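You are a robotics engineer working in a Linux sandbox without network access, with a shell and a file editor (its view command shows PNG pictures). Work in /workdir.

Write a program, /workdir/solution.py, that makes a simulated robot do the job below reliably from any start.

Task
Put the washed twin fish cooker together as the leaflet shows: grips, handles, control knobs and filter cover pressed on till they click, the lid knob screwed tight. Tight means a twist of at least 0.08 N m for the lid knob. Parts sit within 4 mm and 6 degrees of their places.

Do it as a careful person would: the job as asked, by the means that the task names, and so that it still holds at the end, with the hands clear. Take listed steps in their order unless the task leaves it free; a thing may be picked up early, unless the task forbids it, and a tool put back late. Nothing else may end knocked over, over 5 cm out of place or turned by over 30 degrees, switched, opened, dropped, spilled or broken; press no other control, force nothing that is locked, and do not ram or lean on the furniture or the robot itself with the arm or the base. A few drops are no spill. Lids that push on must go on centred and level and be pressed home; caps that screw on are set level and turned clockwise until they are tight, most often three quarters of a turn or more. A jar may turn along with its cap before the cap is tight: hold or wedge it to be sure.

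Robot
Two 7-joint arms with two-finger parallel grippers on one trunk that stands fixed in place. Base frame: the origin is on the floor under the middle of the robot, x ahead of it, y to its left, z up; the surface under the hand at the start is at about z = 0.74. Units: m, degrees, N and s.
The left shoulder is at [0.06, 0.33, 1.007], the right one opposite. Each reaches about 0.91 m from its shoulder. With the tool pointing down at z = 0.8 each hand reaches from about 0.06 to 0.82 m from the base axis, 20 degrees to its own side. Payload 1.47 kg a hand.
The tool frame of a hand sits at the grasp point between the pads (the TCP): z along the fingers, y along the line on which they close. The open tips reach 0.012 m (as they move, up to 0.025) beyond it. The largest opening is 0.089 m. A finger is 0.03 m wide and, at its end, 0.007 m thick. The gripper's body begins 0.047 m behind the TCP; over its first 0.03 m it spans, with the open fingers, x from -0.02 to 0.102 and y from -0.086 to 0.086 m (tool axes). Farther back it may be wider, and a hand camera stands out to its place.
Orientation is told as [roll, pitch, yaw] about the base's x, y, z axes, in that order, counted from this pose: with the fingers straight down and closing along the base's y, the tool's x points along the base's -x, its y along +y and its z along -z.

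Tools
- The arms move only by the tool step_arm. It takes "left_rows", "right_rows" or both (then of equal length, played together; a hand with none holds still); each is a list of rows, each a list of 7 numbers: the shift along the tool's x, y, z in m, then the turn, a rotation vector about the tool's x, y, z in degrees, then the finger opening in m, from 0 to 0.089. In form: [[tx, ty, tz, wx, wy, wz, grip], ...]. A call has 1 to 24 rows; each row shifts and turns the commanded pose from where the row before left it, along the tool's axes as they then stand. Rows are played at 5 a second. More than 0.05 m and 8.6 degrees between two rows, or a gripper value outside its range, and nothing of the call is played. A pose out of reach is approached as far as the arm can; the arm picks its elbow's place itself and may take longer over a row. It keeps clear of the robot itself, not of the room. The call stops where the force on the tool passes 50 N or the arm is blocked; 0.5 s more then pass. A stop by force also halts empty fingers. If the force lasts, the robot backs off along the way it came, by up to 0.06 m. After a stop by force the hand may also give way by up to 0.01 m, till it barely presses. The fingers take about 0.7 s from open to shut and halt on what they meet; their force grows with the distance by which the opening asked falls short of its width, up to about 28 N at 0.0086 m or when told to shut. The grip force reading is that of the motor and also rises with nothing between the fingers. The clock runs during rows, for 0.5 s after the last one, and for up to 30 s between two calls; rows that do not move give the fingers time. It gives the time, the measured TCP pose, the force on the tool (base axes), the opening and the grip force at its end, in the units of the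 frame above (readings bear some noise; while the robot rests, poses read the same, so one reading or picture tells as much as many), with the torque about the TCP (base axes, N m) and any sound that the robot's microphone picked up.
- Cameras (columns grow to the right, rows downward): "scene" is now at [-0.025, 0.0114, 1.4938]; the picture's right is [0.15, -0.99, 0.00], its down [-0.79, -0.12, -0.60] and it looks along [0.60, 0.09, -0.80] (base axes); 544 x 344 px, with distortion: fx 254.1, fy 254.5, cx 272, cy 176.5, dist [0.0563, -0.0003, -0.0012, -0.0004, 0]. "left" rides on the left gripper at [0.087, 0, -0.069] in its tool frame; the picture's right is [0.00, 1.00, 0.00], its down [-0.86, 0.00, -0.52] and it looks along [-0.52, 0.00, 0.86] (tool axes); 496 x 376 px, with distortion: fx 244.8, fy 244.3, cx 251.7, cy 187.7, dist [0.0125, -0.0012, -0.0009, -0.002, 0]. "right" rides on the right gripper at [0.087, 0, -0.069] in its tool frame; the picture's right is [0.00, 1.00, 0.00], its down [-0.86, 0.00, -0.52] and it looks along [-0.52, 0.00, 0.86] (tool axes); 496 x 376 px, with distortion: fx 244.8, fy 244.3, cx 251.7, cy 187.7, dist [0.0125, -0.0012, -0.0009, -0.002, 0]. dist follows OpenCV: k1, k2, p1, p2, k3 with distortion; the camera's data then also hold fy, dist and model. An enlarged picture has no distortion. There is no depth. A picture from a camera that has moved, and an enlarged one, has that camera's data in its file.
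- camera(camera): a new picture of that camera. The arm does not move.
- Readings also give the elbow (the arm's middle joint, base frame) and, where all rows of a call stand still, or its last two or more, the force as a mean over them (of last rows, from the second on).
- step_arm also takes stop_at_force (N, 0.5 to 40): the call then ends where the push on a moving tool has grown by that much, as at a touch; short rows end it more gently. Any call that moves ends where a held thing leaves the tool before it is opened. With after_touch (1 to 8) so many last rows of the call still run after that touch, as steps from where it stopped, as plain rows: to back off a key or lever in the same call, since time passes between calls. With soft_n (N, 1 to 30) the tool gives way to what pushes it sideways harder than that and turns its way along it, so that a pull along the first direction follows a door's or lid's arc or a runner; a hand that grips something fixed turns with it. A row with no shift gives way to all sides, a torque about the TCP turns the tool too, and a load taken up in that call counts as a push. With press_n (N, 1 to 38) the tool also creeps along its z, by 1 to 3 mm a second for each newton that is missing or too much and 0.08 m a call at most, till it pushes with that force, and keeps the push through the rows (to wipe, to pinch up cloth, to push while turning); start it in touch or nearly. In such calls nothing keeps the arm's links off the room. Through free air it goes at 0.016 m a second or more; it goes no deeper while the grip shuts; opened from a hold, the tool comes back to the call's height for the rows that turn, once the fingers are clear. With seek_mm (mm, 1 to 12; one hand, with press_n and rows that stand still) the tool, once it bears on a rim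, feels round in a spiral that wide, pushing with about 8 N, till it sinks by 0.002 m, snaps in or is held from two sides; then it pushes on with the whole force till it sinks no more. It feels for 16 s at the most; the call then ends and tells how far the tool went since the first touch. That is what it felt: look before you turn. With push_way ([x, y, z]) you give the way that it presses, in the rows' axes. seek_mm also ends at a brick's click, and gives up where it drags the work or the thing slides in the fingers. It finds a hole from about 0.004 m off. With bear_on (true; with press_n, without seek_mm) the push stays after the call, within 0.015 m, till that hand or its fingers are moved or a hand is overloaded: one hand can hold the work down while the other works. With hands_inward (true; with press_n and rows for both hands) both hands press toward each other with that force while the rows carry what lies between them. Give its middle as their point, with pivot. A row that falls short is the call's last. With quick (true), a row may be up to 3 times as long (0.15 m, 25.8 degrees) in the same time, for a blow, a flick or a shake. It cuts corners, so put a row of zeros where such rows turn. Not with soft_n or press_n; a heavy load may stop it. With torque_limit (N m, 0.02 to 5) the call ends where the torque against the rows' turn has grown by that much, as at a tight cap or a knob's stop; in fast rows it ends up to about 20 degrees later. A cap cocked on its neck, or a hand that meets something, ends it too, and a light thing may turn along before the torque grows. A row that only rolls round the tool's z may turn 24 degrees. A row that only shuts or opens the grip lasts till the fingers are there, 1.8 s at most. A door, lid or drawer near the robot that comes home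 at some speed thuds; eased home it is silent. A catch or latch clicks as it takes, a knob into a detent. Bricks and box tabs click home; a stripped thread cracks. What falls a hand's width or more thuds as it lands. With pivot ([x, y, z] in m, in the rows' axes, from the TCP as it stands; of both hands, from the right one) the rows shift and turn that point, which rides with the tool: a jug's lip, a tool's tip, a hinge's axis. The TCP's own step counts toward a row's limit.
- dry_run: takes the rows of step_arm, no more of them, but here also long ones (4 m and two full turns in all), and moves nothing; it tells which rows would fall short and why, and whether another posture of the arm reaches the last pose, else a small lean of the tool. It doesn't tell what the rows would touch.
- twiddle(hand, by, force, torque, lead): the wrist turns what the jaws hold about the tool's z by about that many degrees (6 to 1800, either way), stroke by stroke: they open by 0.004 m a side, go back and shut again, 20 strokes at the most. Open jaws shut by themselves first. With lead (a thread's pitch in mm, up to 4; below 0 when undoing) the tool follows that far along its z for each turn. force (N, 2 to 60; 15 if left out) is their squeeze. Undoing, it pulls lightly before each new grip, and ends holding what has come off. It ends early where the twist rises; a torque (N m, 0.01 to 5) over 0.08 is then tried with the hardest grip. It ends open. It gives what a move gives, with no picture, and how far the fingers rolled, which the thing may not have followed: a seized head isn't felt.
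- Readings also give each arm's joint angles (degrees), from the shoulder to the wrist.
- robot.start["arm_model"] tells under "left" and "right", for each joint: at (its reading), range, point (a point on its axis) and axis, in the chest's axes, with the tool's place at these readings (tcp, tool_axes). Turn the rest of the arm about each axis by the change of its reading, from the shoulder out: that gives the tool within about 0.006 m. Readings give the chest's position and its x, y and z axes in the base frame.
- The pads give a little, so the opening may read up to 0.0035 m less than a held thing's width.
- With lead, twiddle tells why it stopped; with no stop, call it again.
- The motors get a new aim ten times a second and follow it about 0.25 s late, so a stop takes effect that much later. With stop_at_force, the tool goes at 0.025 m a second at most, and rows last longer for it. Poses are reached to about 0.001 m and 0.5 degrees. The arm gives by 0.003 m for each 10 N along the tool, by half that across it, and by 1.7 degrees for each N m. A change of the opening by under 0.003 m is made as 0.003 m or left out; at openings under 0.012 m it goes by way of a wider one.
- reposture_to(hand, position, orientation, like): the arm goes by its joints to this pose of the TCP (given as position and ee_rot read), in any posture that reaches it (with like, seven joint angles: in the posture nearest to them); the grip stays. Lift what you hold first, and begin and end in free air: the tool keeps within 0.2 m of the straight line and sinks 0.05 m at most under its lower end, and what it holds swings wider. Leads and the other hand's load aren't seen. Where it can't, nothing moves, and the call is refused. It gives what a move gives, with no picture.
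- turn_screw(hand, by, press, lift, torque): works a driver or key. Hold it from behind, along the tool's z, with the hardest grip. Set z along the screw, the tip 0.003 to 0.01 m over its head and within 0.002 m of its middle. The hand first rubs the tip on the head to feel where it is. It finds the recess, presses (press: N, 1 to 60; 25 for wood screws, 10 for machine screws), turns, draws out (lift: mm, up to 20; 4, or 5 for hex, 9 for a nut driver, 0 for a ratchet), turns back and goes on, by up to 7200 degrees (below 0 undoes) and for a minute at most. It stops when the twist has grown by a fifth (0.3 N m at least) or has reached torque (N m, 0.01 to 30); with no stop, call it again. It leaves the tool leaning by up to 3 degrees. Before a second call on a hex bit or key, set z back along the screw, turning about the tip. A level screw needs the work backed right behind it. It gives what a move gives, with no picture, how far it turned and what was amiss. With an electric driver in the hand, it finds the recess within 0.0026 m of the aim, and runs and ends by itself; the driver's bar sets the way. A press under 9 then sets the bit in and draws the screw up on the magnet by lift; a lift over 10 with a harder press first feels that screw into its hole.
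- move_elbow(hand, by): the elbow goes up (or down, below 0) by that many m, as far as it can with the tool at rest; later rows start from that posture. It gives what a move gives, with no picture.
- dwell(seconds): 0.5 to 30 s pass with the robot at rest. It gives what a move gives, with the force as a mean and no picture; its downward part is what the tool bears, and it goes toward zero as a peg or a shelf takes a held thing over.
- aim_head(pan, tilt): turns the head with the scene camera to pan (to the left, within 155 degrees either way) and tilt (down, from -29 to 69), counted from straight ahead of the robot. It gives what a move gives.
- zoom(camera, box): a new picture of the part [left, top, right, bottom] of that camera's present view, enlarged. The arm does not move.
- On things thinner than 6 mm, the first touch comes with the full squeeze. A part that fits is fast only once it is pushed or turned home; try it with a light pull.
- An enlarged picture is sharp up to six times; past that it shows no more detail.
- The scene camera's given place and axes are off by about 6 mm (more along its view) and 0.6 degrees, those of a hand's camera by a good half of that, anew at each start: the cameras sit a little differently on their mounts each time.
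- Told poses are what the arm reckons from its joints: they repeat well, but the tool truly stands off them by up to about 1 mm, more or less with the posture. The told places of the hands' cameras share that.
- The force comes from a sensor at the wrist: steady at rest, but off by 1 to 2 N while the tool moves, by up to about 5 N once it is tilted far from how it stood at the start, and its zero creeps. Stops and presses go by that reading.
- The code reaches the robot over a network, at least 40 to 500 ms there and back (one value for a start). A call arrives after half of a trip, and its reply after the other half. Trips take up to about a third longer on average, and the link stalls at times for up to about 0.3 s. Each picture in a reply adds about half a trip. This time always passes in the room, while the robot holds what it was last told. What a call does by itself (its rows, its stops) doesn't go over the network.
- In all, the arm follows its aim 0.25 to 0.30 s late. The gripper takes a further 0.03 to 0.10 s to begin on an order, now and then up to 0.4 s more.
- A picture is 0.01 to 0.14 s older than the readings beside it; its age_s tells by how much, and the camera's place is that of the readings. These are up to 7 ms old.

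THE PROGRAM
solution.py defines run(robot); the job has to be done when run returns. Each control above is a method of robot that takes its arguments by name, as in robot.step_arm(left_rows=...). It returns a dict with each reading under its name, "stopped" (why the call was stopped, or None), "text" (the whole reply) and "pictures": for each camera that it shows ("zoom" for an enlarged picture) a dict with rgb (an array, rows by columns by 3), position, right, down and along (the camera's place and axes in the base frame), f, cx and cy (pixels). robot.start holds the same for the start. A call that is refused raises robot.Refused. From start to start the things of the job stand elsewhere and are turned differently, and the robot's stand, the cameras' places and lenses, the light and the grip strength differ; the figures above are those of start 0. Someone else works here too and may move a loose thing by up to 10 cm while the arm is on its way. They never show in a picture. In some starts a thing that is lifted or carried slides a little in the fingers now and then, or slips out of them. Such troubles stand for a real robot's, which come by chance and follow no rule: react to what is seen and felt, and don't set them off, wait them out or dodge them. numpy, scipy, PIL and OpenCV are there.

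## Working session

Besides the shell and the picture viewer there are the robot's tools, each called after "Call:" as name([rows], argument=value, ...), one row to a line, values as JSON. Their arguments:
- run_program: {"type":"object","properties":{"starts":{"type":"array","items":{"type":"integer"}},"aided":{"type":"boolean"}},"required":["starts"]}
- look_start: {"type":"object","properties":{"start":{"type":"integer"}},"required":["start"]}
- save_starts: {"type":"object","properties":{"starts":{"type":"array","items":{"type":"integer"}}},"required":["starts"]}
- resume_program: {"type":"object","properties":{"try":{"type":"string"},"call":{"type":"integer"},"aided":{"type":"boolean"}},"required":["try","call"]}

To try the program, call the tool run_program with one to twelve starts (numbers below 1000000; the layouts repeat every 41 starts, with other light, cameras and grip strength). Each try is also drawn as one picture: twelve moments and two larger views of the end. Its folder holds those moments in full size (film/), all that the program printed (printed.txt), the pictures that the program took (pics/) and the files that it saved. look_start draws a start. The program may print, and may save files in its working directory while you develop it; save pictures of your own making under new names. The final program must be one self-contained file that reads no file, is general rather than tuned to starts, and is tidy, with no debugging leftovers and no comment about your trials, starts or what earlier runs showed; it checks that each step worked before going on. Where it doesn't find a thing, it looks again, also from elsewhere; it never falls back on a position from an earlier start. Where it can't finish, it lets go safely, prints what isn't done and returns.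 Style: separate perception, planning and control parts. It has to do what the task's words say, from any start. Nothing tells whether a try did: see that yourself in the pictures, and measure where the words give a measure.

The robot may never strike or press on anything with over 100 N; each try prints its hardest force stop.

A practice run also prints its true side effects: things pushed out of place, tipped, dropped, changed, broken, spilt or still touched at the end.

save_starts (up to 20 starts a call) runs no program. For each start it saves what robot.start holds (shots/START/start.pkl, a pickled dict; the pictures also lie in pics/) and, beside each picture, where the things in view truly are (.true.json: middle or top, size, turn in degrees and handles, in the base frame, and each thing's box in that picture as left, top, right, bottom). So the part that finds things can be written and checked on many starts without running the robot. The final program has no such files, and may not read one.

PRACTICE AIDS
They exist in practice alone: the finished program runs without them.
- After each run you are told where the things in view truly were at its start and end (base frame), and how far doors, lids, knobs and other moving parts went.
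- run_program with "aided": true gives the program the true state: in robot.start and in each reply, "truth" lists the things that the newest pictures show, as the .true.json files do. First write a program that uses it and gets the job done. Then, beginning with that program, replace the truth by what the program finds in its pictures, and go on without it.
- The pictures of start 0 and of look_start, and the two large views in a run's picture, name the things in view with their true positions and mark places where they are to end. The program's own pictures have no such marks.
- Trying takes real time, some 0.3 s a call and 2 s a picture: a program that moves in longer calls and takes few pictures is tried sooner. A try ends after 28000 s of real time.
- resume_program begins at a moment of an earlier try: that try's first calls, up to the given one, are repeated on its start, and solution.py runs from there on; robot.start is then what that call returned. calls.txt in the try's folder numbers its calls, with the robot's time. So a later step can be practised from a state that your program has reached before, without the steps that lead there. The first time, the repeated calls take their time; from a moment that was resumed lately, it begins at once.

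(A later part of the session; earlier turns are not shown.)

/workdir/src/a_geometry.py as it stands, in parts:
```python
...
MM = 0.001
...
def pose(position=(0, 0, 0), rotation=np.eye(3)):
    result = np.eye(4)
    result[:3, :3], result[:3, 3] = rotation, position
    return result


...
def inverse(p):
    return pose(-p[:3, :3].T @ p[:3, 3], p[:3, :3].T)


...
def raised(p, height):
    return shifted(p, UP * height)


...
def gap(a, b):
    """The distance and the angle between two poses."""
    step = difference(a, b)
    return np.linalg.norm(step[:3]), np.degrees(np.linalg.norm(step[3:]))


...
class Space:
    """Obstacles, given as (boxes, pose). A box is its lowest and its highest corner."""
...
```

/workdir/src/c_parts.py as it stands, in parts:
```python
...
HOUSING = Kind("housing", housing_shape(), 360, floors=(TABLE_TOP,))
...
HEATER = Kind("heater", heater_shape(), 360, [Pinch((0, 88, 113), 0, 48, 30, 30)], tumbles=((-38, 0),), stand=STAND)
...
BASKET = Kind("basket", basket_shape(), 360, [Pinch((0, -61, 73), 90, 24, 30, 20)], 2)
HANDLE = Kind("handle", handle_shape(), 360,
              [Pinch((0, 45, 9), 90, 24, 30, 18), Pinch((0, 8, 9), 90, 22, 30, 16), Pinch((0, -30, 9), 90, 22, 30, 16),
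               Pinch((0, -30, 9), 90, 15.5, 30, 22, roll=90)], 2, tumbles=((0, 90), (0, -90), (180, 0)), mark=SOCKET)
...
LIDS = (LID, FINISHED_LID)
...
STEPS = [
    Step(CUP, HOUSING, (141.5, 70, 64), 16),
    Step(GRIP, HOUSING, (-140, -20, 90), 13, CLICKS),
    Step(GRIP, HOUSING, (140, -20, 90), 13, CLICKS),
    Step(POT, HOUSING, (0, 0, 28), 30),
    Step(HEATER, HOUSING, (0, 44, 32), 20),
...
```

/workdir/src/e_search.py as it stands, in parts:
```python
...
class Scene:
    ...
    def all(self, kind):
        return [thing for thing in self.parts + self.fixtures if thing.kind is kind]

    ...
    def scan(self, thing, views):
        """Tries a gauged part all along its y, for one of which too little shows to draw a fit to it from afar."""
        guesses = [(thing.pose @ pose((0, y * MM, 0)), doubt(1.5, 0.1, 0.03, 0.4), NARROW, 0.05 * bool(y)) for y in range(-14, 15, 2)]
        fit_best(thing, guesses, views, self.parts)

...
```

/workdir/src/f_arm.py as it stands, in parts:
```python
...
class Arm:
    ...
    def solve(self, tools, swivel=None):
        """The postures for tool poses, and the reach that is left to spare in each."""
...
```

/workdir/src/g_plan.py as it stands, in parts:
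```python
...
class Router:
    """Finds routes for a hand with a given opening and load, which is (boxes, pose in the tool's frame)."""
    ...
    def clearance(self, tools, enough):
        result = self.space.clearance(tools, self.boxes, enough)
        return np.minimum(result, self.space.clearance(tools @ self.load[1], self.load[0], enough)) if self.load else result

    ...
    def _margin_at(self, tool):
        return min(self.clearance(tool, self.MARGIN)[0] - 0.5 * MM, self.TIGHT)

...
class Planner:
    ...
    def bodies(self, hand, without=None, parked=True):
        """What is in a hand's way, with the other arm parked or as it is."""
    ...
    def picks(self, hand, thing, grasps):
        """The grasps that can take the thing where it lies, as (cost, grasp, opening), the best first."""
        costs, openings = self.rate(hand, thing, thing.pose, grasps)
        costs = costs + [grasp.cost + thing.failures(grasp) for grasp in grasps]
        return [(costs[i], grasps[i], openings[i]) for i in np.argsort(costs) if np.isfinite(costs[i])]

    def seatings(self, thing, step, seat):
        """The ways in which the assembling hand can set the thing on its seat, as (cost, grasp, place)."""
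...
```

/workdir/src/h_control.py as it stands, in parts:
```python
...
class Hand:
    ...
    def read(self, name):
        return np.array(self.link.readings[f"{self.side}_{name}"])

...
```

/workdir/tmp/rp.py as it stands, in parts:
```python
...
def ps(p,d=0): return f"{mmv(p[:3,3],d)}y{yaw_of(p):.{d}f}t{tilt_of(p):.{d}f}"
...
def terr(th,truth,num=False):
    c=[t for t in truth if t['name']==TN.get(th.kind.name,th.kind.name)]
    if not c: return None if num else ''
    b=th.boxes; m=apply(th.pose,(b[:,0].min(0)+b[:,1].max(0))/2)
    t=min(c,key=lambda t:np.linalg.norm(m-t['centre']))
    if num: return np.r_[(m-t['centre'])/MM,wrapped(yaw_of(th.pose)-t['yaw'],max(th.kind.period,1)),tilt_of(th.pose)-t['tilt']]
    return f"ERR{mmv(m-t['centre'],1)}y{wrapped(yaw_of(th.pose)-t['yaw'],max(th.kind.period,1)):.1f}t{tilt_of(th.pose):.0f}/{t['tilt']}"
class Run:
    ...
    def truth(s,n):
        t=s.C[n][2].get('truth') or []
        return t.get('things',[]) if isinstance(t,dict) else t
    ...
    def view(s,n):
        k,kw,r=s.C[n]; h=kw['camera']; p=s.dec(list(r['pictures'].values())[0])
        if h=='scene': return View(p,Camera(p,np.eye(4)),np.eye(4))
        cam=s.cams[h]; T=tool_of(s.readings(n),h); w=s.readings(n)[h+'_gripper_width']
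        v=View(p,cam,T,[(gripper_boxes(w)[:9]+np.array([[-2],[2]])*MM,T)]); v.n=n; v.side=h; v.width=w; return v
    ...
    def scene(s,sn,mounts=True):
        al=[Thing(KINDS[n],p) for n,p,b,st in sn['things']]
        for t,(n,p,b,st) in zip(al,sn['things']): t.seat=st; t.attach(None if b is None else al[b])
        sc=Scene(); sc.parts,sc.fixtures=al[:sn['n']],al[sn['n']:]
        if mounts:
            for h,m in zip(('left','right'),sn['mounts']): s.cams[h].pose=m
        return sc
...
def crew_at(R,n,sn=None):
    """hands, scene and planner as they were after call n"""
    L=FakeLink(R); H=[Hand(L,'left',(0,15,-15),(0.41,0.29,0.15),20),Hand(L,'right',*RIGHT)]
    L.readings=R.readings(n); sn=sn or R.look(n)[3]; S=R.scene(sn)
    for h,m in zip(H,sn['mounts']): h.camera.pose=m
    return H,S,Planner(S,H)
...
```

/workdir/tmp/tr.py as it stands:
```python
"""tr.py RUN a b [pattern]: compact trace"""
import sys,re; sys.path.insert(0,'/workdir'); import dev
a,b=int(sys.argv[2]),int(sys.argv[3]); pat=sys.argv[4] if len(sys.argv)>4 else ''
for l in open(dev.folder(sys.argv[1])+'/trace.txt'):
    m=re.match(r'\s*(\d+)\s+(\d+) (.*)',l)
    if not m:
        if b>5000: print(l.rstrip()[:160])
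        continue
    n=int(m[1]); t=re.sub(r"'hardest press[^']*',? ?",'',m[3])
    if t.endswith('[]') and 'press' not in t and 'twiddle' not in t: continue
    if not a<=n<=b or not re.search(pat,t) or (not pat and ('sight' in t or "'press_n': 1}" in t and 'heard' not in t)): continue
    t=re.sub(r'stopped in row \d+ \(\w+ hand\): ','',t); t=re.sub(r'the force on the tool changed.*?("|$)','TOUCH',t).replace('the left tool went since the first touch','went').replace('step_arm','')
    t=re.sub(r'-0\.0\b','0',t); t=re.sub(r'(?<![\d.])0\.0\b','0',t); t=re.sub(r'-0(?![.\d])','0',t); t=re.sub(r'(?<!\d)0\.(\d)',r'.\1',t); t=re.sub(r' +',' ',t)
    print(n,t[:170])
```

```bash
cd /workdir/tmp; export OMP_NUM_THREADS=1 OPENBLAS_NUM_THREADS=1; sed -n '/^def crew_at/,/^def /p' rp.py; cat > b1.py <<'E'
exec(open('/workdir/tmp/rp.py').read())
R=Run('045_start30')
H,S,P=crew_at(R,261); t=S.all(HEATER)[0]
print(ps(t.pose),[ (f.kind.name,ps(f.pose)) for f in S.fixtures])
step=STEPS[4]; seat=S.all(HOUSING)[0].pose@pose(np.array(step.seat)*MM)
se=P.seatings(t,step,seat); h=H[0]
pk={g:(c,o) for c,g,o in P.picks(h,t,list({w[1]:0 for w in se}))}
ways=sorted([(pk[g][0]+1.5*c,i) for i,(c,g,p) in enumerate(se) if g in pk])
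print(len(se),len(pk),len(ways))
for c,i in ways[:40]:
    _,g,p=se[i]
    j0=h.arm.solve(t.pose@g.hold)[0][0]; j1=h.arm.solve(p@g.hold)[0][0]
    print(round(c,2),ps(g.hold),np.round(j0),np.round(j1))
_,g,p=se[ways[0][1]]
space, start = Space(P.bodies(h, t)), t.pose @ g.hold
router = Router(h.arm, space, g.width, (t.boxes, inverse(g.hold)))
goal=raised(p,step.hover)@g.hold
for dz in np.arange(0,0.2,0.02): print(dz, router.clearance(raised(start,dz),0.03), router.clearance(raised(goal,dz),0.03))
print(router._margin_at(start), router._margin_at(goal))
E
python b1.py; sed -n '/def refind/,/def gauge/p' ../src/e_search.py
```

```text
def crew_at(R,n,sn=None):
    """hands, scene and planner as they were after call n"""
    L=FakeLink(R); H=[Hand(L,'left',(0,15,-15),(0.41,0.29,0.15),20),Hand(L,'right',*RIGHT)]
    L.readings=R.readings(n); sn=sn or R.look(n)[3]; S=R.scene(sn)
    for h,m in zip(H,sn['mounts']): h.camera.pose=m
    return H,S,Planner(S,H)
RIGHT=((30,44,17),(0.44,0.09,0.55),90)
(558 455 748)y-66t0 [('table', '(645 206 708)y0t0'), ('wall', '(645 206 708)y0t0'), ('heater stand', '(547 503 748)y-91t0'), ('wide mat', '(463 -224 739)y-0t0'), ('wide mat', '(488 629 739)y-1t0'), ('narrow mat', '(728 -229 740)y-0t0'), ('leaflet', '(887 -106 869)y-88t60')]
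170 170 170
0.15 (0 88 122)y180t180 [-15.  30.  -0.  93.  -0.  57.  99.] [ 12.  37.   0.  77.   0.  66. 102.]
0.15 (0 88 122)y-0t180 [-15.  30.  -0.  93.  -0.  57. -81.] [ 12.  37.   0.  77.   0.  66. -78.]
0.3 (0 88 124)y180t180 [-15.  30.   0.  93.  -0.  57.  99.] [ 12.  37.   0.  77.   0.  66. 102.]
0.3 (0 88 124)y-0t180 [-15.  30.   0.  93.  -0.  57. -81.] [ 12.  37.   0.  77.   0.  66. -78.]
0.45 (0 88 126)y180t180 [-15.  29.  -0.  93.  -0.  58.  99.] [ 12.  37.  -0.  76.   0.  67. 102.]
0.45 (0 88 126)y-0t180 [-15.  29.  -0.  93.  -0.  58. -81.] [ 12.  37.  -0.  76.   0.  67. -78.]
0.6 (-1 88 126)y-0t175 [-17.  29.   0.  94.   6.  57. -86.] [ 10.  36.  -0.  78.   5.  65. -82.]
0.6 (-1 88 126)y180t175 [-17.  29.   0.  94.   6.  57.  94.] [10. 36. -0. 78.  5. 65. 98.]
0.61 (1 88 126)y180t175 [-14.  30.  -0.  91.  -6.  59. 104.] [ 14.  38.  -0.  74.  -5.  69. 106.]
0.61 (1 88 126)y-0t175 [-14.  30.  -0.  91.  -6.  59. -76.] [ 14.  38.  -0.  74.  -5.  69. -74.]
0.7 (-1 88 124)y-0t175 [-17.  29.  -0.  94.   6.  56. -86.] [ 10.  36.   0.  78.   5.  65. -82.]
0.7 (-1 88 124)y180t175 [-17.  29.  -0.  94.   6.  56.  94.] [10. 36.  0. 78.  5. 65. 98.]
0.7 (1 88 124)y-0t175 [-14.  30.   0.  91.  -6.  59. -76.] [ 14.  38.  -0.  75.  -5.  68. -74.]
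0.7 (1 88 124)y180t175 [-14.  30.   0.  91.  -6.  59. 104.] [ 14.  38.  -0.  75.  -5.  68. 106.]
0.75 (0 88 128)y180t180 [-15.  29.   0.  92.  -0.  58.  99.] [ 12.  37.  -0.  76.   0.  67. 102.]
0.75 (0 88 128)y-0t180 [-15.  29.   0.  92.  -0.  58. -81.] [ 12.  37.  -0.  76.   0.  67. -78.]
0.75 (-1 88 128)y180t175 [-17.  29.   0.  93.   6.  57.  94.] [10. 36. -0. 78.  5. 65. 98.]
0.75 (-1 88 128)y-0t175 [-17.  29.   0.  93.   6.  57. -86.] [ 10.  36.  -0.  78.   5.  65. -82.]
0.76 (1 88 128)y180t175 [-14.  30.   0.  91.  -6.  59. 104.] [ 14.  38.  -0.  74.  -5.  69. 106.]
0.76 (1 88 128)y-0t175 [-14.  30.   0.  91.  -6.  59. -76.] [ 14.  38.  -0.  74.  -5.  69. -74.]
0.9 (0 88 130)y180t180 [-15.  29.   0.  92.  -0.  58.  99.] [ 12.  37.   0.  76.   0.  67. 102.]
0.9 (0 88 130)y-0t180 [-15.  29.   0.  92.  -0.  58. -81.] [ 12.  37.   0.  76.   0.  67. -78.]
0.99 (-2 88 130)y180t175 [-17.  29.  -0.  93.   6.  57.  94.] [10. 36. -0. 78.  5. 65. 98.]
0.99 (-2 88 130)y-0t175 [-17.  29.  -0.  93.   6.  57. -86.] [ 10.  36.  -0.  78.   5.  65. -82.]
0.99 (2 88 130)y180t175 [-14.  30.  -0.  91.  -6.  60. 104.] [ 14.  38.   0.  74.  -5.  69. 106.]
0.99 (2 88 130)y-0t175 [-14.  30.  -0.  91.  -6.  60. -76.] [ 14.  38.   0.  74.  -5.  69. -74.]
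1.05 (0 88 132)y180t180 [-15.  29.  -0.  92.  -0.  58.  99.] [ 12.  37.  -0.  76.   0.  67. 102.]
1.05 (0 88 132)y-0t180 [-15.  29.  -0.  92.  -0.  58. -81.] [ 12.  37.  -0.  76.   0.  67. -78.]
1.09 (-3 88 128)y180t170 [-19.  29.   0.  94.  12.  57.  89.] [ 9. 35. -0. 80. 11. 64. 94.]
1.09 (-3 88 128)y-0t170 [-19.  29.   0.  94.  12.  57. -91.] [  9.  35.  -0.  80.  11.  64. -86.]
1.09 (3 88 128)y180t170 [-12.  31.   0.  90. -11.  62. 108.] [ 16.  40.   0.  72. -10.  72. 109.]
1.09 (3 88 128)y-0t170 [-12.  31.   0.  90. -11.  62. -72.] [ 16.  40.   0.  72. -10.  72. -71.]
1.18 (-2 88 132)y180t175 [-17.  29.  -0.  93.   6.  57.  94.] [10. 36.  0. 78.  5. 66. 98.]
1.18 (-2 88 132)y-0t175 [-17.  29.  -0.  93.   6.  57. -86.] [ 10.  36.   0.  78.   5.  66. -82.]
1.18 (2 88 132)y180t175 [-14.  30.  -0.  91.  -6.  60. 104.] [ 14.  38.  -0.  74.  -5.  70. 106.]
1.18 (2 88 132)y-0t175 [-14.  30.  -0.  91.  -6.  60. -76.] [ 14.  38.  -0.  74.  -5.  70. -74.]
1.26 (-3 88 130)y180t170 [-19.  28.  -0.  94.  12.  57.  89.] [ 9. 35.  0. 79. 11. 64. 94.]
1.26 (-3 88 130)y-0t170 [-19.  28.  -0.  94.  12.  57. -91.] [  9.  35.   0.  79.  11.  64. -86.]
1.27 (3 88 130)y180t170 [-12.  31.  -0.  89. -11.  62. 108.] [ 16.  39.   0.  72. -10.  72. 109.]
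1.27 (3 88 130)y-0t170 [-12.  31.  -0.  89. -11.  62. -72.] [ 16.  39.   0.  72. -10.  72. -71.]
0.0 [-0.00015513] [0.00482811]
0.02 [0.00724638] [0.00868424]
0.04 [0.00731679] [0.00868637]
0.06 [0.00219448] [0.0086885]
0.08 [-0.00955088] [0.02161335]
0.1 [0.00104876] [0.03]
0.12 [0.01382755] [0.03]
0.14 [0.02656446] [0.03]
0.16 [0.03] [0.03]
0.18 [0.03] [0.03]
-0.0006551253863246677 0.002
    def refind(self, thing, views, radius, fallen=False):
        """Measures a thing, and looks around it in case that it has been moved. Returns how well it matches."""
        measure, search = (self.measure_fallen, self.trace) if fallen else (self.measure, self.sight)
        supposed, score = thing.pose, measure(thing, best_views(thing, views, 4) if fallen else views)
        riders = [part for part in self.parts if part.borne_by([thing])]
        size = np.ptp(thing.boxes[..., :2])
        chart = Chart([view for view in views if view.whole], thing.middle[:2] - radius - size,
                      thing.middle[:2] + radius + size, 3 * MM if size + radius > 0.2 else 2 * MM)
        with self.without([thing]):
            rival, rival_score = search(merged(thing, riders) if len(riders) > 1 else thing.kind, chart, views)
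        if rival_score >= self.LIKELY:
            before = thing.pose
            twin = max(thing.kind.look_alikes(rival.pose), key=lambda place: place[:3, 2] @ before[:3, 2])
            unlike = max(ramp(gap(twin, before)[0], 0.01, 0.03), fallen * ramp(abs(tilt_of(twin) - tilt_of(before)), 15, 45))
            if rival_score >= score + 0.1 * unlike:
                thing.pose = thing.kind.turned_like(twin, before)
                rival_score = rival_score if fallen else measure(thing, views)
                thing.pose, score = (thing.pose, rival_score) if rival_score >= score else (before, score)
        for place in (supposed, thing.pose) if fallen and thing.kind in BULKY else ():
            if score < self.SURE:
                before, thing.pose = thing.pose, place
                rival_score = self.measure_perched(thing, best_views(thing, views, 4))
                thing.pose, score = (thing.pose, rival_score) if rival_score >= self.SURE else (before, score)
        if fallen:
            self.tell_twins(thing, best_views(thing, views, 4))
        return score

    def gauge(self, thing, views, pushed=True):
```

```bash
cd /workdir; sed -n '/^class Scene/,/def refind/p' src/e_search.py; sed -n '/    def gauge(self/,$p' src/e_search.py
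```

```text
class Scene:
    """What is known about the room: the parts, and the fixtures that are to be left alone."""

    SHOWS, LIKELY, SURE = 0.22, 0.3, 0.45

    def __init__(self):
        self.parts, self.fixtures = [], []

    def all(self, kind):
        return [thing for thing in self.parts + self.fixtures if thing.kind is kind]

    @contextlib.contextmanager
    def without(self, things):
        """Leaves the things and what they bear out of account for a while."""
        everything = self.parts
        self.parts = [part for part in everything if not part.borne_by(things)]
        try:
            yield
        finally:
            self.parts = everything

    def space(self, without=None):
        return Space([(thing.boxes, thing.pose) for thing in self.parts + self.fixtures if not thing.borne_by([without])])

    def firm_space(self, without=None):
        """The things that a falling one can't push aside."""
        firm = self.fixtures + [part for part in self.parts if part.stack[0].kind is HOUSING]
        return Space([(thing.boxes, thing.pose) for thing in firm if not thing.borne_by([without])])

    def sinkage(self, thing, place):
        """How far a thing would sink from that place till it bears on something, up to 10 mm."""
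        room = self.space(thing).clearance([raised(place, -drop * MM) for drop in range(11)], thing.boxes, 0.01)
        return min(np.cumprod(room[1:] > min(room[0], 0) - 0.2 * MM).sum() * MM, max(thing.lowest(place) - TABLE_TOP, 0))

    def stability(self, thing, place):
        """1 if a thing can lie in that place, 0 if it floats or is sunk.

        It is less than 1 if it leans with nothing to prop it, or would have had to push something aside.
        """
        level = thing.grounded(thing.kind.at_rest(place), thing.lowest(place))
        room, room_if_level = self.space(thing).clearance([place, level], thing.boxes, 0.01)
        if room < -9 * MM:
            return 0.8 * (self.firm_space(thing).clearance(place, thing.boxes, 0.01)[0] > -9 * MM)
        propped = gap(place, level)[1] < 2 or room_if_level < room - MM
        return (self.sinkage(thing, place) < 6.5 * MM) * (1 if propped else 0.55)

    def on_table(self, points, margin=0.0):
        table = self.all(TABLE)[0]
        return (np.abs(apply(inverse(table.pose), points)[..., :2]) < table.boxes[0, 1, :2] - margin).all(-1)

    def mat_depths(self, points):
        """How far inside the rim of a mat the points lie. Off the mats that is negative."""
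        depths = [(mat.boxes[0, 1, :2] - np.abs(apply(inverse(mat.pose), points)[..., :2])).min(-1)
                  for mat in self.all(WIDE_MAT) + self.all(NARROW_MAT)]
        return np.max(depths + [np.full(points.shape[:-1], -1.0)], 0)

    def vacant(self, thing, fallen=False):
        """Whether a thing that seems to be seen is over the table, and not where another is known to be.

        No thing lies within one of its kind, and only a fall takes a bulky one into another.
        """
        def excludes(other):
            return other.kind is thing.kind or (thing.kind in BULKY and other.kind in BULKY and not fallen)

        peers = self.all(thing.kind) if thing.kind.fixed else self.parts
        bodies = [(other.hull if excludes(other) else other.boxes, other.pose)
                  for other in peers + self.all(LEAFLET) + self.all(STAND)]
        core = np.linspace((*thing.middle[:2], thing.bottom + 2 * MM), thing.middle, 4)
        return self.on_table(thing.middle) and not (bodies and Space(bodies).distance(core).min() < 0)

    def score(self, thing, support, views):
        """How well a thing matches the views. None can reach into the table."""
        possible = thing.kind.fixed or ramp(thing.bottom, TABLE_TOP - 0.012, TABLE_TOP - 0.005)
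        return possible * support * (0.3 + 0.7 * colour_match(thing, views, self.parts))

    def sight(self, kind, chart, views):
        """The best match for a kind of thing that isn't known yet, and its score."""
        best, size = (None, 0.0), np.ptp(kind.shape.boxes[..., :2])
        for angle, floor in itertools.product(kind.rests, kind.floors):
            guesses = (Thing(kind, place) for _, place in chart.matches(kind, resting(kind, angle), floor))
            for thing in itertools.islice(filter(self.vacant, guesses), 4 if size > 0.1 else 8):
                close = best_views(thing, views, 4)
                if kind.fixed:
                    support = fit({thing: doubt(15, 0.3, 0.05, 3)}, close, self.parts, (14, 12, 9, 6, 4, 3))
                else:
                    support = fit({thing: doubt(6, 6, np.degrees(0.008 / size), 8)}, close, self.parts, (8, *WIDE[:-1]))
                score = self.score(thing, support[thing], close) * (kind.fixed or in_sight(thing, close))
                if score > best[1] and self.vacant(thing):
                    best = thing, score
        return best

    def find(self, kinds, views, low, high, cell, least):
        """Looks in the views for those things of the kinds that aren't known yet, and notes those that score enough."""
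        chart = Chart([view for view in views if view.whole], low, high, cell)
        for kind in kinds:
            for _ in range(kind.count - len(self.all(kind))):
                thing, score = self.sight(kind, chart, views)
                if score > least:
                    (self.fixtures if kind.fixed else self.parts).append(thing)
                    if kind.stand:
                        self.fixtures.append(Thing(kind.stand, thing.pose))
                        self.fixtures[-1].attach(thing)

    def trace(self, kind, chart, views):
        """Like sight, for a thing that has fallen: it may lie on any face, or lean, on whatever stands there."""
        space, best = self.space(), (None, 0.0)
        tops = space.tops(chart.low + np.indices(chart.shape).T[::3, ::3] * chart.cell, 0, TABLE_TOP + 0.2)
        levels = np.unique(np.round((tops[(tops > TABLE_TOP - MM) & (tops < TABLE_TOP + 0.2)] - TABLE_TOP) / (8 * MM)))
        groups = [[(attitude, TABLE_TOP + level * 8 * MM) for level in levels]
                  for attitude in [(angle, 0) for angle in kind.rests] + list(kind.tumbles)]
        if kind in BULKY:
            sides = circle(1, count=4)[:2 if kind.period == 180 else 4].round()
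            groups += [[(tuple(angle * side), MAT_TOP) for side in sides for angle in angles] for angles in ((8, 16), (25, 35))]
        for group in groups:
            matches = [match for attitude, floor in group for match in chart.matches(kind, resting(kind, *attitude), floor)[:20]]
            places = np.array([place for _, place in sorted(matches, key=lambda match: -match[0])])
            borne = space.clearance(places, kind.shape.boxes, 0.02) < 0.011
            sunk = (self.firm_space() if kind in BULKY else space).clearance(places, kind.shape.boxes, MM) < -7 * MM
            guesses = []
            for place in places[borne & ~sunk]:
                fresh = len(guesses) < 6 and not any(alike(place, guess.pose, 6 * MM, 20) for guess in guesses)
                if fresh and self.vacant(Thing(kind, place), True):
                    guesses.append(Thing(kind, place))
            for thing in guesses:
                close = best_views(thing, views, 4)
                score = self.measure_fallen(thing, close) * in_sight(thing, close)
                if score > best[1]:
                    best = thing, score
        return best

    def measure_fallen(self, thing, views):
        """Refines the pose of a thing that may lean any way. Returns how well it matches the views."""
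        free = doubt(5, 5, 10, 8)
        share = fit({thing: free}, views, self.parts, WIDE)[thing]
        if share > self.SHOWS / 2:
            level = thing.kind.at_rest(thing.pose)
            guesses = [(place, doubt(3, 4, 0.1, 4), WIDE, 0) for place in (level, *beside(level, 3 * MM))]
            guesses += [(place, free, WIDE, 0.1) for place in leaning(thing.pose)] + [(thing.pose, free, NARROW, 0)]
            share = fit_best(thing, guesses, views, self.parts, functools.partial(self.stability, thing))
            share = self.orient(thing, views, share)
        borne = self.stability(thing, thing.pose) > 0
        score = borne * self.score(thing, share, views) * (1 - showing_through(thing, views, self.parts))
        if score > self.SHOWS:
            thing.pose = raised(thing.pose, -self.sinkage(thing, thing.pose))
            fit({thing: doubt(2, 0.1, 0.1, 0.1)}, views, self.parts, NARROW)
        return score

    def measure_perched(self, thing, views):
        """Like measure_fallen, for a bulky thing that may be caught at any lean, well off its pose."""
        turns = [turn((*axis, 0), lean) @ turn(UP, spin) for axis in circle(1, count=8) for lean in (12, 30) for spin in (-10, 10)]
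        places = [raised(about(thing.middle, rotation) @ thing.pose, -0.01) for rotation in turns]
        fit_best(thing, [(place, doubt(25, 15, 12, 12), BOUNDLESS, 0) for place in places], views, self.parts)
        return self.measure_fallen(thing, views)

    def confirm(self, thing, views):
        """Refines the place of a thing whose height and attitude are known. Returns how well it matches the views."""
        fit({thing: doubt(3, 0.5, 1, 3)}, views, self.parts, WIDE)
        return self.score(thing, self.align(thing, views), views)

    def align(self, thing, views):
        """Slides a thing past like edges to the right ones. Returns the share of its edges that is then found."""
        sliding = doubt(3, 0.1, 0.1, 2)
        guesses = [(place, sliding, NARROW, 0.02) for place in beside(thing.pose)]
        return self.orient(thing, views, fit_best(thing, guesses + [(thing.pose, sliding, NARROW, 0)], views, self.parts))

    def tell_twins(self, thing, views):
        """Of the poses in which a fallen thing has the same outline, takes the one that fits where its mark shows."""
        places, others = thing.kind.look_alikes(thing.pose), [part for part in self.parts if part is not thing]
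        if len(places) > 1:
            scores = [mark_evidence(Thing(thing.kind.mark, place), views, others) + 0.02 * place[2, 2] for place in places]
            if max(scores) > scores[0] + 0.08:
                thing.pose = places[np.argmax(scores)]
                self.measure_fallen(thing, views)

    def let_fall(self, thing):
        """Supposes a thing that is no longer held to lie on what is below it, or on what it spans if it is bulky."""
        span = (thing.kind in BULKY) * np.ptp(thing.boxes[..., :2]) / 2
        top = self.space(thing).tops(thing.middle[None], span, thing.bottom)[0]
        thing.pose = thing.kind.at_rest(thing.pose)
        thing.pose = raised(thing.pose, min(max(top, TABLE_TOP) - thing.bottom, 0))

    def lies(self, thing):
        """The ways in which a thing may lie where it is, on a mat, off it or on its rim: (pose, doubt, handicap)."""
        level, middle = thing.kind.at_rest(thing.pose), thing.middle
        points = apply(level, corners(thing.boxes).reshape(-1, 3))
        depths = self.mat_depths(points[points[:, 2] < points[:, 2].min() + 4 * MM])
        result = [(thing.grounded(level, MAT_TOP), doubt(4, 0.2, 0.1, 6), 0.3 * (depths.max() < -5 * MM)),
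                  (thing.grounded(level, TABLE_TOP), doubt(4, 0.2, 0.1, 6), 0.3 * (depths.max() > 5 * MM))]
        if depths.max() > -5 * MM and self.mat_depths(middle) < 5 * MM:
            inward = self.mat_depths(middle + MM * np.eye(3)) - self.mat_depths(middle)
            lean = min(np.degrees(np.arctan2(MAT_TOP - TABLE_TOP, -depths.min())), 30)
            result += [(thing.grounded(place, TABLE_TOP), doubt(4, 0.7, 0.4 * lean, 6), 0.06)
                       for place in (thing.pose, about(middle, turn(np.cross(inward, UP), lean)) @ level)]
        return result

    def measure(self, thing, views, reaches=WIDE):
        """Refines the pose of a loose thing. Returns how well it matches the views."""
        if thing.bottom > MAT_TOP + 0.015:
            return self.confirm(thing, views)
        free = doubt(4, 3, np.degrees(0.005 / np.ptp(thing.boxes[..., :2])), 6)
        fit({thing: free}, views, self.parts, reaches)
        guesses = [(place, its_doubt, reaches, handicap) for place, its_doubt, handicap in self.lies(thing)]
        guesses.append((thing.pose, free, NARROW, 0.35))
        fit_best(thing, guesses, views, self.parts, lambda place: max(self.stability(thing, place), 0.5))
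        return self.score(thing, self.align(thing, views), views)

    def orient(self, thing, views, share):
        """Turns a knob that shows its pointer the right way round. Returns the share of its edges that is then found."""
        if thing.kind.pointer and thing.pose[2, 2] > 0.5:
            turn_to_pointer(thing, views, self.parts)
            return fit({thing: doubt(1, 0.2, 0.1, 0.1)}, views, self.parts, NARROW)[thing]
        return share

    def calibrate(self, views):
        """Fits the cameras of the views, which are known to see their fingers right, along with the parts."""
        for reaches in (WIDE, NARROW):
            doubts = {view.camera: doubt_at_pads(view.camera.pose, np.eye(4), WIDEST, (0.4, 0.4, 0.4), (0.4, 0.4, 0.4))
                      for view in views}
            for part in self.parts:
                self.measure(part, best_views(part, views, 4), reaches)
                if alike(part.pose, part.kind.at_rest(part.pose), MM, 0.5):
                    doubts[part] = doubt(4, 0.3, 0.1, 3)
            fit(doubts, views, self.parts, reaches)

    def find_table(self, views):
        """Lays the table along the far and the right border of the wood, if enough of that shows. Walls stand there."""
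        chart, size = Chart(views, (0, -1), (1.4, 1.4), 6 * MM), np.ptp(TABLE.shape.boxes[0], axis=0)
        wood = chart.level(TABLE_TOP)[1 + WOOD] > 0.35
        xs, ys = (chart.low[i] + chart.cell * np.flatnonzero(wood.sum(1 - i) > 12) for i in (0, 1))
        if len(xs) * chart.cell < 0.85 * size[0] or len(ys) * chart.cell < 0.7 * size[1]:
            return False
        table = Thing(TABLE, flat(xs.max() - size[0] / 2, ys.min() + size[1] / 2, TABLE_TOP - size[2]))
        self.fixtures += [table, Thing(WALL, table.pose), Thing(UNSEEN, table.pose)]
        for fixture in self.fixtures[-2:]:
            fixture.attach(table)
        fit({table: doubt(10, 0.3, 0.05, 1)}, views, [], (14, 12, 9, 6, 4, 3))
        return True

    def survey_table(self, views):
        """Measures the table, and with it the walls, from near by."""
        table = self.all(TABLE)[0]
        places = [table.pose, *beside(table.pose, 0.01), *beside(table.pose, 0.025, 8)]
        fit_best(table, [(place, doubt(25, 0.3, 0.05, 2), (20, 14, 10, 7, 5, 4, 3), 0) for place in places], views, self.parts)

    def refind(self, thing, views, radius, fallen=False):
    def gauge(self, thing, views, pushed=True):
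        """Refines the pose of the cooker or of a part in it, which may have been pushed. Tells whether it shows."""
        before, height = thing.pose, (thing.base.pose @ thing.seat)[2, 3] if thing.base else TABLE_TOP
        place, play = flat(*before[:2, 3], height, yaw_of(before)), (0.1, 0.03)
        guesses = [(place, doubt(1, *play, 0.4), NARROW, 0)]
        if pushed:
            guesses += [(guess, doubt(4, *play, 2), WIDE, 0.08 if guess is place else 0.15) for guess in (place, *beside(place))]
        shows = bool(views) and fit_best(thing, guesses, views, self.parts) > self.SHOWS
        if not shows:
            thing.pose = before
        elif thing.kind.pointer:
            turn_to_pointer(thing, views, self.parts)
        return shows

    def scan(self, thing, views):
        """Tries a gauged part all along its y, for one of which too little shows to draw a fit to it from afar."""
        guesses = [(thing.pose @ pose((0, y * MM, 0)), doubt(1.5, 0.1, 0.03, 0.4), NARROW, 0.05 * bool(y)) for y in range(-14, 15, 2)]
        fit_best(thing, guesses, views, self.parts)

    def sits(self, thing, views, drop):
        """Whether a gauged part shows in its seat, and isn't caught on the way that it had to drop."""
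        guesses = [(thing.pose, doubt(1, 0.1, 0.1, 0.4), NARROW, 0)]
        if drop:
            caught = [raised(thing.pose, drop), *leaning(raised(thing.pose, drop / 2), np.degrees(drop / 0.05))]
            guesses += [(place, doubt(3, 1, 3, 4), WIDE, 0.25) for place in caught]
        shows = fit_best(thing, guesses, views, self.parts) > self.SHOWS
        return shows and alike(thing.offset, thing.seat, 8 * MM, 8) and (thing.offset - thing.seat)[2, 3] < 3 * MM

    def gauge_load(self, hand, views):
        """Checks whether what a hand holds has slid or tipped between the pads. Returns its share found."""
        load, gripped = hand.load, hand.pose @ hand.gripped
        pads = apply(hand.pose, (0, 0, tip_reach(hand.width) - 0.008))

        def credit(place):
            slide = apply(place @ inverse(gripped), pads) - pads
            return (np.linalg.norm(slide[:2]) < 2.5 * MM) * np.interp(slide[2] / MM, (1, 1.5, 4, 4.5), (1, 0.8, 0.8, 0))

        firm = doubt_at_pads(load.pose, hand.pose, hand.width, (0.1, 0.1, 0.1), (0.1, 0.1, 0.1))
        loose = doubt_at_pads(load.pose, hand.pose, hand.width, (1, 0.5, 2), (1, 4, 1))
        hinge = hand.pose[:3, 0 if load.kind is POT else 1]
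        places = [raised(gripped, slide * MM) for slide in (3, 0, -4, -8)]
        places += [about(pads, turn(hinge, angle)) @ gripped for angle in (-5, 5)]
        guesses = [(gripped, firm, NARROW, 0), (load.pose, firm, NARROW, 0.1)] + [(place, loose, WIDE, 0.2) for place in places]
        share = fit_best(load, guesses, views, self.parts, credit)
        if load.kind.pointer and load.pose[2, 2] > 0.5:
            turn_to_pointer(load, views[-1:], self.parts)
        return share
```

```bash
cd /workdir/tmp; export OMP_NUM_THREADS=1 OPENBLAS_NUM_THREADS=1; python tr.py 045_start24 660 790 | cut -c1-200 | head -70; cat g8.py; sed -n 1,60p rp.py | cut -c1-200
```

```text
665  measure lid knob .84 (376 -148 748)y1t0 (.9 1.8 .4)[0 0 1.5] ERR(1 1 0)y0t0/0
665  measure lid knob .83 (376 -148 748)y3t0 (-.2 -.3 -1.1)[.6 -.2 1.1] ERR(1 1 0)y0t0/0
668  gripped 33.4 28.0 [-.8, -.6, .1]
668  skim len .39/.36 .4s
671  load .62 (0 0 0)[0 0 0] ERR(0 0 0)y0t0/0
671  near lid .74 (.2 0 0)[0 0 0]ERR(0 0 -1)y0t0/0 due (-1.3 .7 0)[0 0 .7]
673  load .60 (0 0 0)[0 0 0] ERR(0 0 0)y0t0/0
673  near lid .72 (0 -.1 0)[0 0 0]ERR(0 0 -1)y0t0/0 due (-1.2 .6 0)[0 0 .7]
674  > (485.6 191.2 913.6) F [-.9, -.5, .7] w 33.4 ["TOUCH]
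674  landed True (-.1 -.1 3.5)[-.3 .1 -.1]
675  > {'press_n': 4} (485.6 191.2 913.6) F [-.5, .1, 3.7] w 33.4 []
677  > twiddle {'by': 720} (485.1 191.6 911.8) F [-1.3, -.3, .2] w 49.0 ['fingers rolled: 720.0', 'strokes: 6']
678  > twiddle {'by': 720} (484.3 191.7 909.5) F [-1.0, -.4, -.2] w 50.2 ['fingers rolled: 683.0', 'strokes: 7', 'stopped: the twist at the wrist rose to the torque asked for
688  gauge housing .73 (.2 .2 0)[0 0 -.1]ERR(0 0 1)y0t0/0
688  gauge pot .70 (-1.8 0 0)[0 0 -1.7]ERR(0 2 0)y-1t0/0 due (-2.0 -1.4 0)[0 0 -1.0]
688  gauge basket .66 (-3.9 .7 0)[0 0 -1.2]ERR(1 0 0)y0t0/0 due (-.6 -5.0 0)[0 0 -1.2]
688  gauge basket .58 (.4 1.0 0)[0 0 -1.8]ERR(11 0 0)y0t0/0 due (-.4 1.2 0)[0 0 -1.8]
688  gauge lid .79 (-.2 -.2 0)[0 0 -.1]ERR(0 0 -1)y0t0/0 due (-1.0 -1.5 0)[0 0 -1.1]
688  gauge lid knob .83 (-.1 0 0)[0 0 0]ERR(0 1 0)y0t0/0 due (-1.8 -1.6 0)[0 0 -1.1]
688  SHIFT basket by handle (-5.0 3.3 0)[0 0 -1.3]
706  gauge housing .76 (.1 .1 0)[0 0 0]ERR(0 0 1)y0t0/0
706  gauge pot .75 (.1 -.4 0)[0 0 -.1]ERR(0 2 0)y-1t0/0 due (-1.6 -1.3 0)[0 0 -1.1]
706  gauge basket .67 (-.4 0 -.3)[-.1 .1 .2]ERR(0 1 0)y0t0/0 due (-.4 -.3 0)[0 0 .6]
706  gauge basket .60 (-.3 -.1 0)[0 0 -.1]ERR(11 0 0)y0t0/0 due (-.3 1.0 0)[0 0 -1.9]
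706  gauge lid .80 (-.1 .4 0)[0 0 0]ERR(0 0 0)y0t0/0 due (-1.1 -1.5 0)[0 0 -1.1]
706  gauge handle .78 (0 0 0)[0 0 0]ERR(0 1 0)y0t0/0 due (1.1 -.3 0)[0 0 .6]
706  SHIFT basket by handle (1.0 4.8 0)[0 0 -1.7]
722  gauge housing .74 (0 .1 0)[0 0 0]ERR(0 1 1)y0t0/0
722  gauge pot .72 (.1 .2 0)[0 0 0]ERR(1 2 0)y-1t0/0 due (-1.8 -1.1 0)[0 0 -1.1]
722  gauge basket .67 (-.3 0 0)[0 0 0]ERR(0 1 0)y0t0/0 due (-.4 -.5 0)[0 0 .6]
722  gauge basket .56 (.7 0 -.5)[-.1 .2 0]ERR(11 0 0)y0t0/0 due (.1 .8 0)[0 0 -.1]
722  gauge lid .79 (-.2 -.1 0)[0 0 0]ERR(0 0 0)y0t0/0 due (-1.2 -1.6 0)[0 0 -1.1]
722  gauge handle .72 (-7.7 -.1 0)[0 0 0]ERR(4 0 0)y0t0/0 due (-.1 -6.8 0)[0 0 .1]
722  SHIFT basket by handle (-6.8 .1 0)[0 0 .1]
738  gauge housing .74 (0 -.2 0)[0 0 -.1]ERR(0 0 1)y0t0/0
738  gauge pot .73 (-.8 .2 0)[0 0 .5]ERR(0 2 0)y0t0/0 due (-2.1 -1.9 0)[0 0 -.6]
738  gauge basket .67 (.1 -.2 0)[0 0 0]ERR(0 1 0)y0t0/0 due (-.2 -.5 0)[0 0 .6]
738  gauge basket .76 (-3.2 -.9 .1)[0 0 -.1]ERR(8 0 0)y0t0/0 due (1.3 4.2 0)[0 0 -.2]
738  gauge lid .79 (.6 -.3 0)[0 0 -.5]ERR(0 0 0)y0t0/0 due (-1.2 -1.7 0)[0 0 -1.1]
738  gauge handle .88 (0 0 0)[0 0 0]ERR(0 0 0)y0t0/0 due (.7 -3.5 0)[0 0 0]
738  SHIFT basket by handle (-3.5 -.7 0)[0 0 0]
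755  gauge housing .75 (-.1 0 0)[0 0 0]ERR(0 0 1)y0t0/0
755  gauge pot .72 (.6 .1 0)[0 0 -.3]ERR(0 2 0)y-1t0/0 due (-2.2 -1.3 0)[0 0 -.9]
755  gauge basket .65 (-.1 .1 0)[0 0 0]ERR(0 1 0)y0t0/0 due (-.3 -.5 0)[0 0 .6]
755  gauge basket .76 (-.6 -.2 -.4)[-.1 .2 0]ERR(8 1 0)y0t0/0 due (.4 7.9 0)[0 0 -.1]
755  gauge lid .79 (-.4 -.1 0)[0 0 .3]ERR(0 0 -1)y0t0/0 due (-1.1 -1.5 0)[0 0 -1.1]
755  gauge handle .87 (-.1 0 0)[0 0 0]ERR(0 1 0)y0t0/0 due (.1 .1 0)[0 0 0]
755  SHIFT lid by lid (-1.5 1.1 0)[0 0 -1.1]
770  gauge housing .74 (0 .1 0)[0 0 .1]ERR(0 0 1)y0t0/0
770  gauge pot .73 (2.1 -.4 0)[0 0 .8]ERR(2 2 0)y0t0/0 due (-1.8 .7 0)[0 0 -.2]
770  gauge basket .68 (.1 -.1 0)[0 0 -.1]ERR(0 1 0)y0t0/0 due (-.2 -.4 0)[0 0 .5]
770  gauge basket .72 (-.1 0 0)[0 0 0]ERR(8 1 0)y0t0/0 due (.4 7.8 0)[0 0 -.1]
770  gauge lid .80 (-1.4 .8 -.4)[0 .1 -.7]ERR(0 0 -1)y0t0/0 due (-.2 .7 0)[0 0 -.1]
770 STEP 16 filter cover real 2754s
770  plan right stage hold (0 0 26)y0t180 tilt 0 open 80/58 to (475 -75 748)y0t0 1.9s
778  measure filter cover .88 (690 -347 748)y0t0 (-.3 .3 .1)[0 -.1 0] ERR(0 -1 0)y0t0/0
781  gripped 58.1 27.8 [.2, .2, .1]
781  skim len .35/.35 .3s
785  load .95 (0 0 0)[0 0 0] ERR(0 0 0)y0t0/0
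787  > (475.9 -74.7 774.2) F [.1, -.1, .7] w 58.1 ["TOUCH]
789  plan left FINAL hold (0 0 22)y-90t180 tilt 0 open 89/74 to (549 191 883)y90t0 1.0s
exec(open('/workdir/tmp/rp.py').read())
for st in sys.argv[1:]:
    R=Run('044_start'+st)
    for tag,n,vs,sn in R.looks:
        if tag!='scan guard': continue
        S=R.scene(sn); V=[R.view(v[0]) for v in vs]; g=S.all(GUARD)[0]; p0=g.pose; e0=terr(g,R.truth(n),True)
        if e0 is None: continue
        out=[]
        for x in range(-8,9,2):
            g.pose=p0@pose((x*MM,0,0)); s=fit({g:doubt(1.5,.1,.03,.4)},V,S.parts,NARROW)[g]
            out.append(f"{(inverse(p0)@g.pose)[0,3]/MM:.0f}:{s:.2f}")
        print(st,n,'true x',round(-(p0[:3,:3].T@e0[:3])[0],1),'y',round(-(p0[:3,:3].T@e0[:3])[1],1),' '.join(out),flush=True)
"""replay helpers: views of a run by call number, snapshots, overlays"""
import sys,time,json,glob,pickle; sys.path.insert(0,'/workdir'); sys.path.insert(0,'/workdir/tmp')
import dev
exec(dev.source('h'))
KINDS={k.name:k for k in PARTS+[TABLE,WIDE_MAT,NARROW_MAT,LEAFLET,WALL,UNSEEN,STAND,FINISHED_LID]}
TN={'housing':'fish cooker housing','pot':'enamel oil pot','heater':'heater unit','guard':'element guard','basket':'small fry basket','lid':'fish cooker lid','finished lid':'fish cooker lid','red knob
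def tool_of(st,h): return pose(st[h+'_position'],Rotation.from_euler('xyz',st[h+'_ee_rot'],degrees=True).as_matrix())@DOWN
def mmv(v,d=1): return '('+' '.join(f'{x/MM:.{d}f}' for x in v)+')'
def ps(p,d=0): return f"{mmv(p[:3,3],d)}y{yaw_of(p):.{d}f}t{tilt_of(p):.{d}f}"
def dv(a,b,frame=None):
    d=difference(a,b); R=np.eye(3) if frame is None else frame[:3,:3].T
    return mmv(R@d[:3])+'['+' '.join(f'{x:.1f}' for x in np.degrees(R@d[3:]))+']'
def start_truth(n):
    out=[]
    for f in sorted(glob.glob(f'/workdir/shots/{n%41}/pics/*.true.json')): out+=json.load(open(f))['things']
    return out
def terr(th,truth,num=False):
    c=[t for t in truth if t['name']==TN.get(th.kind.name,th.kind.name)]
    if not c: return None if num else ''
    b=th.boxes; m=apply(th.pose,(b[:,0].min(0)+b[:,1].max(0))/2)
    t=min(c,key=lambda t:np.linalg.norm(m-t['centre']))
    if num: return np.r_[(m-t['centre'])/MM,wrapped(yaw_of(th.pose)-t['yaw'],max(th.kind.period,1)),tilt_of(th.pose)-t['tilt']]
    return f"ERR{mmv(m-t['centre'],1)}y{wrapped(yaw_of(th.pose)-t['yaw'],max(th.kind.period,1)):.1f}t{tilt_of(th.pose):.0f}/{t['tilt']}"
class Run:
    def __init__(s,run,origin=None):
        s.dir=dev.folder(run); s.C=dev.calls(run,False); s.start=int(s.dir.split('start')[-1].split('_')[0])
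        st=(dev.calls(origin,False) if origin else s.C)[0][2]; P={k:s.dec(p) for k,p in st['pictures'].items()}
        s.cams={h:Camera(P[h],tool_of(st,h)) for h in('left','right')}; s.first=P; s.looks=[]
        for c in s.cams.values(): c.told=c.pose
        try:
            with open(s.dir+'/looks.pkl','rb') as f:
                while True: s.looks.append(pickle.load(f))
        except (EOFError,FileNotFoundError): pass
    def dec(s,p): return {**p,'rgb':cv2.imdecode(p['png'],1)}
    def readings(s,n):
        while 'left_position' not in s.C[n][2]: n-=1
        return s.C[n][2]
    def truth(s,n):
        t=s.C[n][2].get('truth') or []
        return t.get('things',[]) if isinstance(t,dict) else t
    def pics(s,a=0,b=10**9,side=None): return [n for n,(k,kw,r) in enumerate(s.C) if k in('camera','zoom') and a<=n<=b and kw['camera']!='scene' and side in(None,kw['camera'])]
    def view(s,n):
        k,kw,r=s.C[n]; h=kw['camera']; p=s.dec(list(r['pictures'].values())[0])
        if h=='scene': return View(p,Camera(p,np.eye(4)),np.eye(4))
        cam=s.cams[h]; T=tool_of(s.readings(n),h); w=s.readings(n)[h+'_gripper_width']
        v=View(p,cam,T,[(gripper_boxes(w)[:9]+np.array([[-2],[2]])*MM,T)]); v.n=n; v.side=h; v.width=w; return v
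    def state(s,k): return pickle.load(open(f'{s.dir}/state_{k}.pkl','rb'))
    def scene(s,sn,mounts=True):
        al=[Thing(KINDS[n],p) for n,p,b,st in sn['things']]
        for t,(n,p,b,st) in zip(al,sn['things']): t.seat=st; t.attach(None if b is None else al[b])
        sc=Scene(); sc.parts,sc.fixtures=al[:sn['n']],al[sn['n']:]
        if mounts:
            for h,m in zip(('left','right'),sn['mounts']): s.cams[h].pose=m
        return sc
    def look(s,n): return [l for l in s.looks if l[1]<=n][-1]
def overlay(view,things,scale=1,gamma=0.7,reach=1.0,only=None,dot=5):
    im=((view.rgb[...,::-1]/255.)**gamma*255).astype('u1')
    if scale!=1: im=cv2.resize(im,None,fx=scale,fy=scale,interpolation=cv2.INTER_CUBIC)
    im=np.ascontiguousarray(im)
    for t in only or things:
```

```bash
cd /workdir/tmp; export OMP_NUM_THREADS=1 OPENBLAS_NUM_THREADS=1; cat > g9.py <<'E'
exec(open('/workdir/tmp/rp.py').read())
for run in sys.argv[1:]:
    R=Run(run); out=[]; seen=set(); t0=time.time(); cnt=0
    for tag,n,vs,sn in R.looks[::-1]:
        if tag!='gauge basket' or n in seen: continue
        seen.add(n)
        S=R.scene(sn)
        if not any(p.kind in LIDS and p.base for p in S.parts): continue
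        V=[R.view(v[0]) for v in vs]
        for h in S.all(HANDLE): h.offset=h.seat
        for b in S.all(BASKET):
            e0=terr(b,R.truth(n),True); p0=b.pose
            if e0 is None: continue
            S.scan(b,V); e1=terr(b,R.truth(n),True); cnt+=1
            if np.linalg.norm(e0[:2])>2.2 or np.linalg.norm(e1[:2])>2.2 or gap(p0,b.pose)[0]>1.5*MM: out.append(f"{n}:{np.linalg.norm(e0[:2]):.1f}>{np.linalg.norm(e1[:2]):.1f}")
    print(run,cnt,f'{(time.time()-t0)/max(cnt,1):.1f}s',' '.join(out),flush=True)
E
(python g9.py 045_start2{4,0,1,2,3} 045_start25 > g9a.txt 2>&1 &) ; python g9.py 045_start2{6,7,8,9} 045_start3{0,1}; sleep 20; cat g9a.txt
```

```text
045_start26 16 0.5s 813:0.5>1.4
045_start27 14 0.5s 740:1.0>1.3 653:2.5>2.7
045_start28 12 0.5s 
045_start29 12 0.5s 
045_start30 0 0.0s 
045_start31 14 0.5s 
045_start24 26 0.6s 873:8.5>0.6 856:8.5>0.6 839:7.9>0.8 821:8.4>0.9 770:8.3>0.9 755:8.3>1.1 738:7.7>0.1 722:11.4>0.7 706:10.5>0.6 688:10.7>0.7
045_start20 16 0.5s 
045_start21 22 0.4s 
045_start22 18 0.4s 892:0.8>1.2
045_start23 10 0.5s 
```

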